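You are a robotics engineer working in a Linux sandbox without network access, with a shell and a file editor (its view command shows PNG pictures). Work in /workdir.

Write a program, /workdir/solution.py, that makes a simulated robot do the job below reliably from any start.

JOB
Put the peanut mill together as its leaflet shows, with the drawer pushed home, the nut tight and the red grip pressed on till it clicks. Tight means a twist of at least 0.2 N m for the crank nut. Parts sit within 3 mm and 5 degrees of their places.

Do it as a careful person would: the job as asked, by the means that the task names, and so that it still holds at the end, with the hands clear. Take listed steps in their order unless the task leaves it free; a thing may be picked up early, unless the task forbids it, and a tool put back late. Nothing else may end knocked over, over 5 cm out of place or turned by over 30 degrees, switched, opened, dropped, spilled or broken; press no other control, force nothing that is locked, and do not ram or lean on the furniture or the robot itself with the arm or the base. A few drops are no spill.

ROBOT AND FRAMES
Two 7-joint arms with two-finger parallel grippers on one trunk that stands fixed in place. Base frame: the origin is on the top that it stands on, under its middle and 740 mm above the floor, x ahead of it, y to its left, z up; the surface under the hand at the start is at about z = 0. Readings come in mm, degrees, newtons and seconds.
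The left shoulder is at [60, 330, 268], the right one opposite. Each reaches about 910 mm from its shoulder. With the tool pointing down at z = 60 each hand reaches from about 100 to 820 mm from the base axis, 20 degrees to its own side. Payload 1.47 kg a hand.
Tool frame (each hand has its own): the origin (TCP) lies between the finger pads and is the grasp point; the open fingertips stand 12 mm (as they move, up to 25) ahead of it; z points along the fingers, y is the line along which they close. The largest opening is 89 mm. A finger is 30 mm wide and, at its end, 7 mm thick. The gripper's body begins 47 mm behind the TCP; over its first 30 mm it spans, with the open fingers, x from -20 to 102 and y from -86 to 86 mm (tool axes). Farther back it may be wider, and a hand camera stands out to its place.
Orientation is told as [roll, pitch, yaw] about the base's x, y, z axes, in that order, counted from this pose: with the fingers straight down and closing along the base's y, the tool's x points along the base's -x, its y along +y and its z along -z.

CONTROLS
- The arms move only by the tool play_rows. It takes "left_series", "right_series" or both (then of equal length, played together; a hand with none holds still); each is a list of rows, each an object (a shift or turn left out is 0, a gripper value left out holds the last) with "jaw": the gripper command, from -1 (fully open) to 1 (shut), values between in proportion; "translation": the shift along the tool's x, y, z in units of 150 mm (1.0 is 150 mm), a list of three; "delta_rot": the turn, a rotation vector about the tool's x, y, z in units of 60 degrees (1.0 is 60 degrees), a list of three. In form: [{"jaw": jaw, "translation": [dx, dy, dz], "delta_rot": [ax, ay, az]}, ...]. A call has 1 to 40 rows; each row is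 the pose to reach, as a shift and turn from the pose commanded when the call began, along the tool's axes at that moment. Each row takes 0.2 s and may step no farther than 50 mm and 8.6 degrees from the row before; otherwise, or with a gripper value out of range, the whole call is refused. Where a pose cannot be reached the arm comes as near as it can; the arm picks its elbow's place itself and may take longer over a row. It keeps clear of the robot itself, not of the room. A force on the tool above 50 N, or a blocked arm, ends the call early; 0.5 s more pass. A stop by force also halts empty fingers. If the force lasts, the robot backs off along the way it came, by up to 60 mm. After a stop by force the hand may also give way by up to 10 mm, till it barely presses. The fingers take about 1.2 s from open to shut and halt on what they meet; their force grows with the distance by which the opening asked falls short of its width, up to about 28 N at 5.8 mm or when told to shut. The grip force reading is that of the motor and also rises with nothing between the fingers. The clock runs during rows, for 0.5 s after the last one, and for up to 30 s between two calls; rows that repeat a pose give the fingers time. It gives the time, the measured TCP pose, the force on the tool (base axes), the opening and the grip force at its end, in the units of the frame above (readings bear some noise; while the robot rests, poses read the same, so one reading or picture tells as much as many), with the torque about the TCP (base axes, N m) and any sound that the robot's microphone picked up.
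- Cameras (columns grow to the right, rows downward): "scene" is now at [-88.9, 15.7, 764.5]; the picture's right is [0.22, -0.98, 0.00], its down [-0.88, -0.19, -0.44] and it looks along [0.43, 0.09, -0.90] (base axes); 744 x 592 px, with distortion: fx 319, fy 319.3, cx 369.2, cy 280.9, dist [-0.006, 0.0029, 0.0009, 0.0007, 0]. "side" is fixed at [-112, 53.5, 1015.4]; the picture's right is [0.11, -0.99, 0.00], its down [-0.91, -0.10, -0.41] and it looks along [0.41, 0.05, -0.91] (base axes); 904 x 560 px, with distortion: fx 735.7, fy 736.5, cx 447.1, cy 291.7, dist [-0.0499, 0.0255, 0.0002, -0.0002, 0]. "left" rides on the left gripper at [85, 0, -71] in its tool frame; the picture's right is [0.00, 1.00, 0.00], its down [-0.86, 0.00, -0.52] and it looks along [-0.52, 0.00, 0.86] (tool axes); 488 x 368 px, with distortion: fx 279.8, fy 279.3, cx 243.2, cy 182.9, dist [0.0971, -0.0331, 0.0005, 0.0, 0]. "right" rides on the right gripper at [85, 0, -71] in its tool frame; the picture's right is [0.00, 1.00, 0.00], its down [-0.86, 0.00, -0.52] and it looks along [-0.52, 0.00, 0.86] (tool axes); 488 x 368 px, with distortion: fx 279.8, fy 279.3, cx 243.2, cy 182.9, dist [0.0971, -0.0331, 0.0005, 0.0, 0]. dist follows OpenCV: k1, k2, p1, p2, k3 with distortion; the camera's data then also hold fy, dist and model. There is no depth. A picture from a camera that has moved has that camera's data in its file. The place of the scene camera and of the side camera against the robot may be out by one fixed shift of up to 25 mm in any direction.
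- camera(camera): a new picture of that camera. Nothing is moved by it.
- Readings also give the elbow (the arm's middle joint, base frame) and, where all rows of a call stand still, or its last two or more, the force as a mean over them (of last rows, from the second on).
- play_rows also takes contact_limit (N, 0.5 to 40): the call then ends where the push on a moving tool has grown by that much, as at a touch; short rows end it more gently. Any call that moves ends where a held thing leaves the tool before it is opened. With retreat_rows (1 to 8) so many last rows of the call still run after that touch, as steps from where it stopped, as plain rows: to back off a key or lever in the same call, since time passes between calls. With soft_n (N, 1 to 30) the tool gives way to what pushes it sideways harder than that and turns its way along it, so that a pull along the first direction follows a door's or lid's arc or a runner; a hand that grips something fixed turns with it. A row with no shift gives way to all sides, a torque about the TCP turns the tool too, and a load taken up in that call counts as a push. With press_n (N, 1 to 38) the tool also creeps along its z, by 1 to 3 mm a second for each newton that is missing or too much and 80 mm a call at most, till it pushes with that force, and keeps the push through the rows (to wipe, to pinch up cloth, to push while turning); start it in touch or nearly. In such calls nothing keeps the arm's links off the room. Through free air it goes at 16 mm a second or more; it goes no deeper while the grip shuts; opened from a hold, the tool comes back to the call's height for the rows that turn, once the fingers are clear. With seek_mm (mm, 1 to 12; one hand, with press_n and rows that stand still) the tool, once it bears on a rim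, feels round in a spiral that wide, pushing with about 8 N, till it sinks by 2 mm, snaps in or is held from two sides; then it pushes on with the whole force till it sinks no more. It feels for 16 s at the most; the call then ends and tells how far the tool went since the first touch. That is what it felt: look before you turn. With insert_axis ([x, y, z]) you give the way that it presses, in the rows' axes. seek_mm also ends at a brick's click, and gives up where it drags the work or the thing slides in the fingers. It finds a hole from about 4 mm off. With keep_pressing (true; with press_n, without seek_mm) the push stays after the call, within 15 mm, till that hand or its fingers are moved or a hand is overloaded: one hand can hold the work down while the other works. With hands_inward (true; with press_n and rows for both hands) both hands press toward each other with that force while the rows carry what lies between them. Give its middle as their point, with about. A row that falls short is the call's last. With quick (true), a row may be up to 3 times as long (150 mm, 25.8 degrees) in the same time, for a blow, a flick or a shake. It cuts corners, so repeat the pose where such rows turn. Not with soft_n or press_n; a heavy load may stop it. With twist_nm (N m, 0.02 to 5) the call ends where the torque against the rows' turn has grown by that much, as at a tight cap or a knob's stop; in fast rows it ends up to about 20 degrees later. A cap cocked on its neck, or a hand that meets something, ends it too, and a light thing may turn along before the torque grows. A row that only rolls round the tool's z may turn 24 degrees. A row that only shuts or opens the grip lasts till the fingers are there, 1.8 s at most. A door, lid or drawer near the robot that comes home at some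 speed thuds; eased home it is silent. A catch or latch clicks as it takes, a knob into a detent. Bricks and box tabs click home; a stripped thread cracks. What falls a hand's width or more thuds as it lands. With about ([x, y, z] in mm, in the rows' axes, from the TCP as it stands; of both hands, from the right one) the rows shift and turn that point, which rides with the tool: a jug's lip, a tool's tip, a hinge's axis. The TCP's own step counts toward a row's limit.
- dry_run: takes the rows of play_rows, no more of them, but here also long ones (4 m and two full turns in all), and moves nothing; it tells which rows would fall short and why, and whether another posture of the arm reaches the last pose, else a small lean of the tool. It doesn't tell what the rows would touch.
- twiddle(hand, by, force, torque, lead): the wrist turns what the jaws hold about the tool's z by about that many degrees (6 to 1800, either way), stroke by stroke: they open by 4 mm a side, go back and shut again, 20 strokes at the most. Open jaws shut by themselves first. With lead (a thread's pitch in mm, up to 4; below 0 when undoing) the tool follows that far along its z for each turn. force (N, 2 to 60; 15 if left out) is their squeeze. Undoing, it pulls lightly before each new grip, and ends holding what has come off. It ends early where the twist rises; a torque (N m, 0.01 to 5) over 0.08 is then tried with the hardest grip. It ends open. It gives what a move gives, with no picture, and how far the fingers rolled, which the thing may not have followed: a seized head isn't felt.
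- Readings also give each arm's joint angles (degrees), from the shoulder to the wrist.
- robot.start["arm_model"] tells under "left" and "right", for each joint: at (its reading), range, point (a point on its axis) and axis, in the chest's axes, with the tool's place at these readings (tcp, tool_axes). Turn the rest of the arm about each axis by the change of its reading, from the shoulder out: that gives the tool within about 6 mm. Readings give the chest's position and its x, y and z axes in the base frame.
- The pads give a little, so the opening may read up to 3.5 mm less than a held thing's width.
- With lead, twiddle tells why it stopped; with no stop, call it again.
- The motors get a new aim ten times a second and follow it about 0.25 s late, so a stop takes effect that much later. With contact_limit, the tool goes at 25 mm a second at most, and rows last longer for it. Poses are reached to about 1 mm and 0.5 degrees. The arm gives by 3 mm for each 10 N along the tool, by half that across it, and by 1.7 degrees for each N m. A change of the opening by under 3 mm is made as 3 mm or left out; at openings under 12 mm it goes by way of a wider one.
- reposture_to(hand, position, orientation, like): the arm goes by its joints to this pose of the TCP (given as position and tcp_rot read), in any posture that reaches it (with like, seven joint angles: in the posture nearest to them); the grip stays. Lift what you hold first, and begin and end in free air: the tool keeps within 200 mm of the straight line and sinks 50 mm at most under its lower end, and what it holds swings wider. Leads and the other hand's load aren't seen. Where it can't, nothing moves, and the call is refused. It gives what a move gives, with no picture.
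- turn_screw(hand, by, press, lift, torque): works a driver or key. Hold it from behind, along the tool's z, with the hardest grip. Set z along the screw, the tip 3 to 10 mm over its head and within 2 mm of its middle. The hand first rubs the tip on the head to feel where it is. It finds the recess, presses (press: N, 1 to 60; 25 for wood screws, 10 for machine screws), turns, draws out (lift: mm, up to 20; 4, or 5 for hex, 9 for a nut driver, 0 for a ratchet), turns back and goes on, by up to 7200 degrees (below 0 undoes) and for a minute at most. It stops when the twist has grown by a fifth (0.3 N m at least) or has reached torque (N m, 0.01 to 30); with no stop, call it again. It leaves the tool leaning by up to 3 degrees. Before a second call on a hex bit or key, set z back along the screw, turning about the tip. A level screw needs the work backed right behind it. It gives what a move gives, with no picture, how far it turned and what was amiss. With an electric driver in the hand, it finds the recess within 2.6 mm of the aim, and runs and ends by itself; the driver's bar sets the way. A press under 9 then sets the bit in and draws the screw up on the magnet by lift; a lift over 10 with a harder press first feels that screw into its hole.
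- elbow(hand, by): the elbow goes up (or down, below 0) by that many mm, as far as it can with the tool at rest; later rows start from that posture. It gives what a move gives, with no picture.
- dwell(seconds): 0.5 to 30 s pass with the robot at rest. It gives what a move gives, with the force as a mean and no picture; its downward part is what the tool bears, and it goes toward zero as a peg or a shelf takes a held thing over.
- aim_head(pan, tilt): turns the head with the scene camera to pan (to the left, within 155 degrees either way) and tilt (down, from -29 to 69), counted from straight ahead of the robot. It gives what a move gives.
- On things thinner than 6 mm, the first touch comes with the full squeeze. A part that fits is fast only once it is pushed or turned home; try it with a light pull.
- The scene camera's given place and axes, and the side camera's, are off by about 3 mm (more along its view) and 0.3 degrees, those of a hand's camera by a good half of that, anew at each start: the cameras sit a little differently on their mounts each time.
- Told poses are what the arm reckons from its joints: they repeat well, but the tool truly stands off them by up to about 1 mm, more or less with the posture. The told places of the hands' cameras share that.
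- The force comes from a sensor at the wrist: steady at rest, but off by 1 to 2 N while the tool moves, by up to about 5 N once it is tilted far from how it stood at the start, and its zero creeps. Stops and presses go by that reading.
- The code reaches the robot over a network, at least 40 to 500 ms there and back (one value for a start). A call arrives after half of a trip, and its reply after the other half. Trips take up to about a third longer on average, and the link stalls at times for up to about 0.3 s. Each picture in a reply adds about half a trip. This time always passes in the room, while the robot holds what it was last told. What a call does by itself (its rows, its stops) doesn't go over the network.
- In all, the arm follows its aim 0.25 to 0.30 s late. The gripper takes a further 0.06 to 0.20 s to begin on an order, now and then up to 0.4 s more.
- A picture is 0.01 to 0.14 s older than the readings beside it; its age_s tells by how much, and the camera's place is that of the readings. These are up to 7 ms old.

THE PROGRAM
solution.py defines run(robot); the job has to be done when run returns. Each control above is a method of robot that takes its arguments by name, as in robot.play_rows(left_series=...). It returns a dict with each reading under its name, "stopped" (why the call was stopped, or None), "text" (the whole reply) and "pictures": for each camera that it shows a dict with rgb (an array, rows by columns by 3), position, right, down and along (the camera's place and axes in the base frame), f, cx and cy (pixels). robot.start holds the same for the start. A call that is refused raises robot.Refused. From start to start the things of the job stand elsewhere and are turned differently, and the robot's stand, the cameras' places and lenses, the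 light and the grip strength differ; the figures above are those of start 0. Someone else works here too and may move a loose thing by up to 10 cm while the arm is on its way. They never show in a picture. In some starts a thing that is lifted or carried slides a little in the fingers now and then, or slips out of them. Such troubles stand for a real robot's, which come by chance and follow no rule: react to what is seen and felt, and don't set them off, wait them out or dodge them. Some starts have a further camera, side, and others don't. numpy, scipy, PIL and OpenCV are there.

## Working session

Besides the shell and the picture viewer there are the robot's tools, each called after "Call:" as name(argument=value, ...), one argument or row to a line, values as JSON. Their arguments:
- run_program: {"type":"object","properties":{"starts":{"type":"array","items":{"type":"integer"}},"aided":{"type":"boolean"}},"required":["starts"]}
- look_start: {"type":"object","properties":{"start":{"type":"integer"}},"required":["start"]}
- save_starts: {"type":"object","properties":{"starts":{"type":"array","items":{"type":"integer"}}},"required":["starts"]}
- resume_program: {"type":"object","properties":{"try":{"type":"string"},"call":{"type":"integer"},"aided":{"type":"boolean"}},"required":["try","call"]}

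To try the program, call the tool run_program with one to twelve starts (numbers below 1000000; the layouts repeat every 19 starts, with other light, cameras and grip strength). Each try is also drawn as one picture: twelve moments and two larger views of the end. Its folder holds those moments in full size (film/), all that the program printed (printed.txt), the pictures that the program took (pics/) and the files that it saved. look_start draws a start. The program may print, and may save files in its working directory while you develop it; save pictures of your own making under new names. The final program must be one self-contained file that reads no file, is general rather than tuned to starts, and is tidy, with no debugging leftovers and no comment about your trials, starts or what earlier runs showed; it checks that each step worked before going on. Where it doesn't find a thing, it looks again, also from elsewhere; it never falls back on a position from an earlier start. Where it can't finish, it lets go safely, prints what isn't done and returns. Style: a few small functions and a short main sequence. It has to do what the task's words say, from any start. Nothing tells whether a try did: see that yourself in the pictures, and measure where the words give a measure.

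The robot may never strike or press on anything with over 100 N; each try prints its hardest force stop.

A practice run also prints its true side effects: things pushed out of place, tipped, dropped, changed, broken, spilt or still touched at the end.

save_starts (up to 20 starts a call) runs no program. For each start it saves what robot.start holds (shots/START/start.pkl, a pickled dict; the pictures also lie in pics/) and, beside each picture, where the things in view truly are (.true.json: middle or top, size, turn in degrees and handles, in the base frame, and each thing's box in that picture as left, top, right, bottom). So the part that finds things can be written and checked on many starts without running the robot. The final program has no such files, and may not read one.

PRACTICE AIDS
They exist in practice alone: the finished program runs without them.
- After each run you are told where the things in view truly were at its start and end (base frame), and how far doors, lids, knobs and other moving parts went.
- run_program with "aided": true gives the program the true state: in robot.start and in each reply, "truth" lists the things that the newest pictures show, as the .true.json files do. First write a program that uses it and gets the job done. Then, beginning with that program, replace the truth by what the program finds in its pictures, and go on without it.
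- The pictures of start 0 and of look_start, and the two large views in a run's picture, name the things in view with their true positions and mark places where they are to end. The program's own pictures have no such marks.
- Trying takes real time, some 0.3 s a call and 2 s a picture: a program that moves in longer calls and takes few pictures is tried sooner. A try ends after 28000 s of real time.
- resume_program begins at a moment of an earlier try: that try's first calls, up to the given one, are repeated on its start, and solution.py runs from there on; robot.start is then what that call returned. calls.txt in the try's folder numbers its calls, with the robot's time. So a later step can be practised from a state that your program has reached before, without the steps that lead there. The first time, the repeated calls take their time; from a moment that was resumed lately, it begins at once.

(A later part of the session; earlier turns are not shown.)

View /workdir/runs/054_start119/film.png

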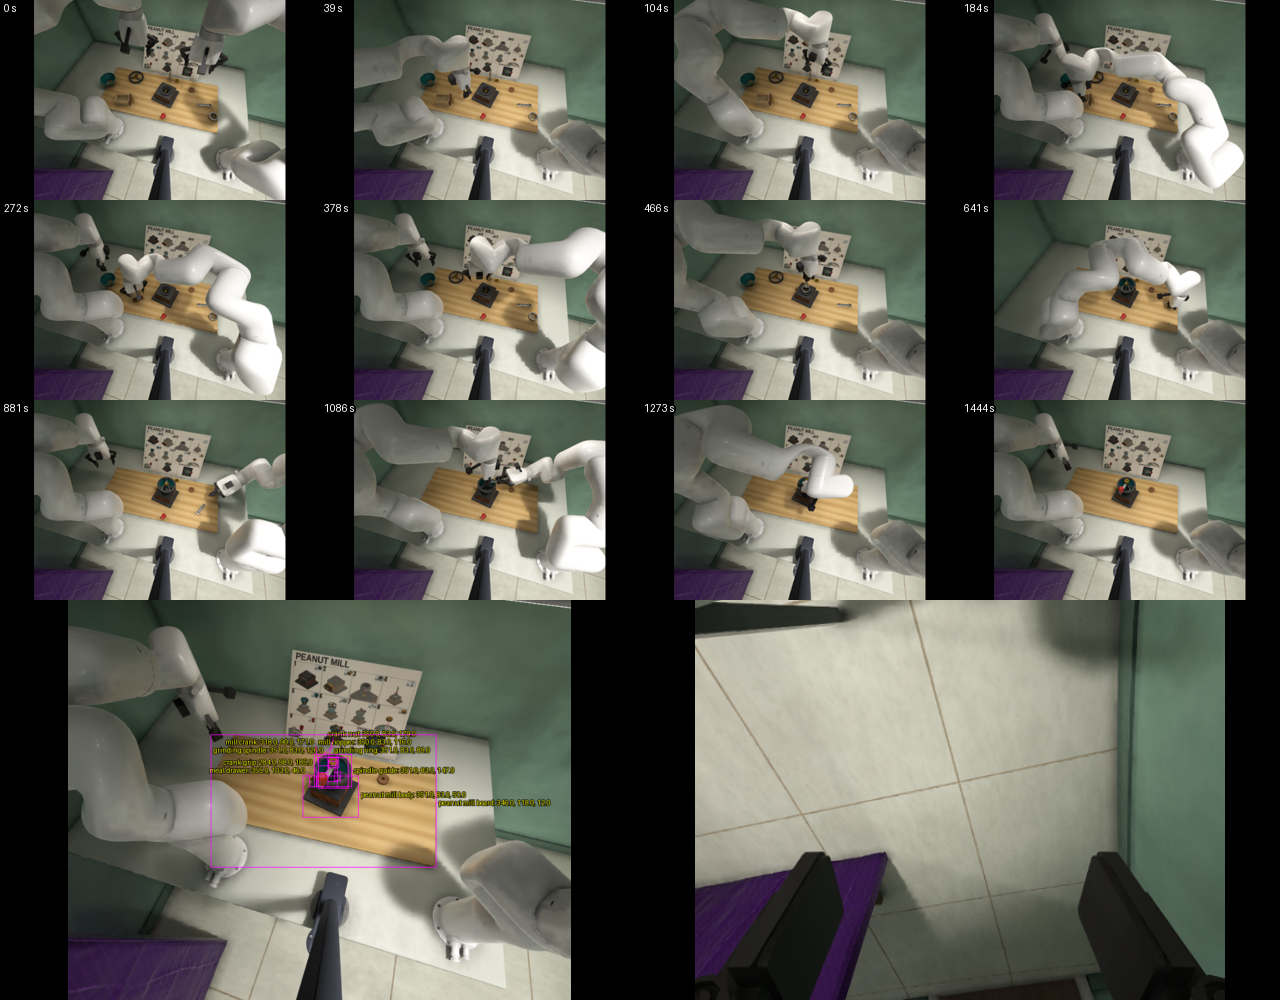

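Call:
run_program(
  starts=[128,129,130,131,132,133,134],
)

```text
start 128: the program ran to its end; ended at 1177 s after 624 calls; force stops 0; side effects: none; picture: runs/055_start128/film.png
truly, at the start (base frame, mm): peanut mill body middle [395.0, -13.0, 50.0], turned 44.0 degrees; meal drawer middle [201.0, -60.0, 34.0], turned 168.0 degrees; grinding ring middle [260.0, -221.0, 23.0], turned 90.0 degrees; grinding spindle middle [488.0, -282.0, 69.0], turned -124.0 degrees; mill hopper middle [467.0, 303.0, 40.0], turned 79.0 degrees; spindle guide middle [432.0, 155.0, 22.0], turned -88.0 degrees; mill crank middle [392.0, -151.0, 24.0], turned 17.0 degrees; crank nut middle [334.0, -249.0, 19.0], turned -31.0 degrees; crank grip middle [226.0, -307.0, 25.0], turned -80.0 degrees; roast peanut dish middle [452.0, -309.0, 649.0], turned -90.0 degrees; new year tray board middle [560.0, -153.0, 626.0], turned -90.0 degrees; peanut mill board middle [353.0, -3.0, 12.0], turned -88.0 degrees; peanut mill leaflet middle [645.0, -45.0, 133.0], turned -90.0 degrees
truly, at the end (base frame, mm): peanut mill body middle [395.0, -13.0, 50.0], turned 44.0 degrees; meal drawer middle [410.0, -27.0, 46.0], turned 44.0 degrees; grinding ring middle [395.0, -13.0, 89.0], turned 106.0 degrees; grinding spindle middle [396.0, -12.0, 126.0], turned -17.0 degrees; mill hopper middle [395.0, -13.0, 116.0], turned 68.0 degrees; spindle guide middle [396.0, -12.0, 147.0], turned -75.0 degrees; mill crank middle [420.0, 11.0, 171.0], turned 44.0 degrees; crank nut middle [397.0, -11.0, 179.0], turned -84.0 degrees; crank grip middle [445.0, 36.0, 185.0], turned -82.0 degrees
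guide, attempt 1: the guide slipped out
guide, attempt 2: the guide slipped out
nut, attempt 1: the nut slipped out
The mill is put together.

start 129: the program ran to its end; ended at 950 s after 551 calls; force stops 0; side effects: none; picture: runs/055_start129/film.png
truly, at the start (base frame, mm): peanut mill body middle [437.0, -92.0, 50.0], turned 8.0 degrees; meal drawer middle [207.0, 115.0, 34.0], turned -122.0 degrees; grinding ring middle [307.0, -285.0, 23.0], turned 104.0 degrees; grinding spindle middle [415.0, -310.0, 69.0], turned 102.0 degrees; mill hopper middle [347.0, 257.0, 40.0], turned 21.0 degrees; spindle guide middle [496.0, 278.0, 22.0], turned -111.0 degrees; mill crank middle [442.0, -387.0, 24.0], turned 3.0 degrees; crank nut middle [313.0, -69.0, 19.0], turned -81.0 degrees; crank grip middle [175.0, -195.0, 18.0], turned -150.0 degrees; peanut mill board middle [370.0, -50.0, 12.0], turned -90.0 degrees; peanut mill leaflet middle [642.0, -50.0, 133.0], turned -90.0 degrees
truly, at the end (base frame, mm): peanut mill body middle [437.0, -92.0, 50.0], turned 8.0 degrees; meal drawer middle [441.0, -112.0, 46.0], turned 8.0 degrees; grinding ring middle [437.0, -91.0, 89.0], turned 113.0 degrees; grinding spindle middle [438.0, -91.0, 126.0], turned -173.0 degrees; mill hopper middle [437.0, -91.0, 116.0], turned 4.0 degrees; spindle guide middle [437.0, -91.0, 147.0], turned -109.0 degrees; mill crank middle [470.0, -87.0, 171.0], turned 8.0 degrees; crank nut middle [438.0, -91.0, 179.0], turned 180.0 degrees; crank grip middle [505.0, -82.0, 186.0], turned -74.0 degrees
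The mill is put together.

start 130: the program ran to its end; ended at 985 s after 579 calls; force stops 0; side effects: none; picture: runs/055_start130/film.png
truly, at the start (base frame, mm): peanut mill body middle [301.0, 70.0, 50.0], turned -90.0 degrees; meal drawer middle [146.0, -64.0, 34.0], turned 10.0 degrees; grinding ring middle [136.0, -177.0, 21.0], turned -103.0 degrees; grinding spindle middle [342.0, -44.0, 69.0], turned 88.0 degrees; mill hopper middle [347.0, 371.0, 40.0], turned -7.0 degrees; spindle guide middle [223.0, 359.0, 22.0], turned -1.0 degrees; mill crank middle [321.0, -127.0, 24.0], turned -114.0 degrees; crank nut middle [381.0, -163.0, 19.0], turned 168.0 degrees; crank grip middle [195.0, 41.0, 25.0], turned 175.0 degrees; peanut mill leaflet middle [592.0, 50.0, 133.0], turned -90.0 degrees; peanut mill board middle [311.0, 70.0, 12.0], turned -90.0 degrees; new year tray board middle [510.0, -103.0, 626.0], turned -90.0 degrees; roast peanut dish middle [402.0, -259.0, 649.0], turned -90.0 degrees; sesame ball dish middle [510.0, -259.0, 649.0], turned -90.0 degrees
truly, at the end (base frame, mm): peanut mill body middle [302.0, 70.0, 50.0], turned -90.0 degrees; meal drawer middle [282.0, 70.0, 46.0], turned -90.0 degrees; grinding ring middle [302.0, 69.0, 89.0], turned 112.0 degrees; grinding spindle middle [302.0, 70.0, 126.0], turned 30.0 degrees; mill hopper middle [302.0, 69.0, 116.0], turned -54.0 degrees; spindle guide middle [302.0, 70.0, 147.0], turned -90.0 degrees; mill crank middle [302.0, 36.0, 171.0], turned -90.0 degrees; crank nut middle [302.0, 69.0, 179.0], turned -165.0 degrees; crank grip middle [302.0, 1.0, 186.0], turned 139.0 degrees; peanut mill board middle [311.0, 70.0, 12.0], turned -90.0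 degrees
hopper, attempt 1: the hopper slipped out
The mill is put together.

start 131: the program ran to its end; ended at 935 s after 552 calls; force stops 0; side effects: none; picture: runs/055_start131/film.png
truly, at the start (base frame, mm): peanut mill body middle [373.0, 19.0, 50.0], turned 115.0 degrees; meal drawer middle [239.0, 208.0, 34.0], turned -166.0 degrees; grinding ring middle [131.0, -180.0, 18.0], turned 107.0 degrees; grinding spindle middle [375.0, -298.0, 69.0], turned -72.0 degrees; mill hopper middle [295.0, 371.0, 40.0], turned 116.0 degrees; spindle guide middle [405.0, 205.0, 22.0], turned -90.0 degrees; mill crank middle [312.0, -134.0, 24.0], turned -58.0 degrees; crank nut middle [282.0, -292.0, 19.0], turned -12.0 degrees; crank grip middle [239.0, -144.0, 25.0], turned -96.0 degrees; lid finial middle [390.0, 67.0, 647.0], turned -90.0 degrees; peanut mill board middle [320.0, 50.0, 12.0], turned -90.0 degrees; new year tray board middle [510.0, -103.0, 626.0], turned -90.0 degrees; peanut mill leaflet middle [592.0, 50.0, 133.0], turned -90.0 degrees
truly, at the end (base frame, mm): peanut mill body middle [349.0, 21.0, 50.0], turned 128.0 degrees; meal drawer middle [365.0, 33.0, 46.0], turned 128.0 degrees; grinding ring middle [349.0, 21.0, 89.0], turned -42.0 degrees; grinding spindle middle [349.0, 22.0, 126.0], turned 67.0 degrees; mill hopper middle [349.0, 22.0, 116.0], turned 7.0 degrees; spindle guide middle [349.0, 22.0, 147.0], turned -111.0 degrees; mill crank middle [328.0, 48.0, 171.0], turned 128.0 degrees; crank nut middle [348.0, 23.0, 179.0], turned -128.0 degrees; crank grip middle [307.0, 76.0, 185.0], turned -3.0 degrees
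The mill is put together.

start 132: the program ran to its end; ended at 987 s after 595 calls; force stops 0; side effects: none; picture: runs/055_start132/film.png
truly, at the start (base frame, mm): peanut mill body middle [407.0, -41.0, 50.0], turned -172.0 degrees; meal drawer middle [204.0, 152.0, 34.0], turned -157.0 degrees; grinding ring middle [213.0, -326.0, 23.0], turned 136.0 degrees; grinding spindle middle [409.0, -261.0, 69.0], turned 2.0 degrees; mill hopper middle [460.0, 310.0, 40.0], turned 151.0 degrees; spindle guide middle [455.0, 155.0, 22.0], turned -90.0 degrees; mill crank middle [385.0, -181.0, 24.0], turned 169.0 degrees; crank nut middle [385.0, -348.0, 19.0], turned -26.0 degrees; crank grip middle [174.0, -104.0, 13.0], turned 110.0 degrees; new year tray board middle [560.0, -153.0, 626.0], turned -90.0 degrees; peanut mill board middle [370.0, 0.0, 12.0], turned -90.0 degrees
truly, at the end (base frame, mm): peanut mill body middle [407.0, -41.0, 50.0], turned -172.0 degrees; meal drawer middle [403.0, -21.0, 46.0], turned -172.0 degrees; grinding ring middle [407.0, -40.0, 89.0], turned 54.0 degrees; grinding spindle middle [407.0, -41.0, 126.0], turned -171.0 degrees; mill hopper middle [406.0, -40.0, 116.0], turned 114.0 degrees; spindle guide middle [407.0, -41.0, 147.0], turned -174.0 degrees; mill crank middle [373.0, -45.0, 171.0], turned -173.0 degrees; crank nut middle [406.0, -41.0, 179.0], turned 124.0 degrees; crank grip middle [339.0, -50.0, 186.0], turned 39.0 degrees
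crank, attempt 1: the crank slipped out
grip, attempt 1: the grip slipped out
The mill is put together.

start 133: the program ran to its end; ended at 1653 s after 853 calls; force stops 0; side effects: none; picture: runs/055_start133/film.png
truly, at the start (base frame, mm): peanut mill body middle [361.0, 30.0, 50.0], turned -95.0 degrees; meal drawer middle [214.0, 185.0, 34.0], turned -35.0 degrees; grinding ring middle [195.0, 42.0, 23.0], turned -170.0 degrees; grinding spindle middle [348.0, -94.0, 22.0], turned 63.0 degrees; mill hopper middle [403.0, 380.0, 40.0], turned 69.0 degrees; spindle guide middle [363.0, 199.0, 22.0], turned 23.0 degrees; mill crank middle [481.0, -209.0, 24.0], turned -44.0 degrees; crank nut middle [386.0, -248.0, 19.0], turned -175.0 degrees; crank grip middle [120.0, -254.0, 13.0], turned 63.0 degrees; lid finial middle [440.0, 117.0, 647.0], turned -90.0 degrees; peanut mill board middle [351.0, 65.0, 12.0], turned -91.0 degrees; roast peanut dish middle [452.0, -209.0, 649.0], turned -90.0 degrees; new year tray board middle [560.0, -53.0, 626.0], turned -90.0 degrees; green pea dish middle [452.0, -303.0, 649.0], turned -90.0 degrees; new year tray middle [580.0, -35.0, 643.0], turned -90.0 degrees; peanut mill leaflet middle [643.0, 82.0, 133.0], turned -90.0 degrees
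truly, at the end (base frame, mm): peanut mill body middle [361.0, 30.0, 50.0], turned -95.0 degrees; meal drawer middle [341.0, 31.0, 46.0], turned -95.0 degrees; grinding ring middle [361.0, 31.0, 89.0], turned 178.0 degrees; grinding spindle middle [361.0, 30.0, 126.0], turned -38.0 degrees; mill hopper middle [361.0, 30.0, 116.0], turned 48.0 degrees; spindle guide middle [361.0, 30.0, 147.0], turned 24.0 degrees; mill crank middle [358.0, -3.0, 171.0], turned -96.0 degrees; crank nut middle [361.0, 30.0, 179.0], turned 77.0 degrees; crank grip middle [354.0, -38.0, 186.0], turned -115.0 degrees
drawer, attempt 1: the drawer slipped out
ring, attempt 1: the ring is not where it was
crank, attempt 1: the crank slipped out
crank, attempt 2: the crank slipped out
crank, attempt 3: the crank slipped out
crank, attempt 4: the crank does not go over the hexagon
The mill is put together.

start 134: the program ran to its end; ended at 914 s after 557 calls; force stops 0; side effects: none; picture: runs/055_start134/film.png
truly, at the start (base frame, mm): peanut mill body middle [332.0, 32.0, 50.0], turned -93.0 degrees; meal drawer middle [245.0, 262.0, 34.0], turned 98.0 degrees; grinding ring middle [214.0, -300.0, 23.0], turned 77.0 degrees; grinding spindle middle [462.0, -186.0, 69.0], turned 100.0 degrees; mill hopper middle [401.0, 317.0, 40.0], turned 12.0 degrees; spindle guide middle [436.0, 181.0, 22.0], turned -93.0 degrees; mill crank middle [440.0, -277.0, 24.0], turned -23.0 degrees; crank nut middle [328.0, -118.0, 19.0], turned -141.0 degrees; crank grip middle [228.0, 24.0, 25.0], turned -55.0 degrees; peanut mill board middle [342.0, 31.0, 12.0], turned -93.0 degrees; peanut mill leaflet middle [646.0, 62.0, 133.0], turned -90.0 degrees
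truly, at the end (base frame, mm): peanut mill body middle [332.0, 31.0, 50.0], turned -93.0 degrees; meal drawer middle [312.0, 33.0, 46.0], turned -93.0 degrees; grinding ring middle [332.0, 32.0, 89.0], turned -16.0 degrees; grinding spindle middle [332.0, 32.0, 126.0], turned 20.0 degrees; mill hopper middle [332.0, 32.0, 116.0], turned -45.0 degrees; spindle guide middle [332.0, 32.0, 147.0], turned -91.0 degrees; mill crank middle [330.0, -2.0, 171.0], turned -93.0 degrees; crank nut middle [332.0, 31.0, 179.0], turned -169.0 degrees; crank grip middle [328.0, -37.0, 186.0], turned -144.0 degrees
The mill is put together.
```

```bash
cd /workdir && md5sum solution.py && wc -l solution.py && python3 -m py_compile solution.py && echo compiled && grep -nE "open\(|np\.load|pickle|imread|imwrite|\"truth\"|'truth'" solution.py | head; grep -c "^def \|^    def " solution.py
```

```text
0767c1b06ea615493542276b517b2f46  solution.py
1893 solution.py
compiled
172
```

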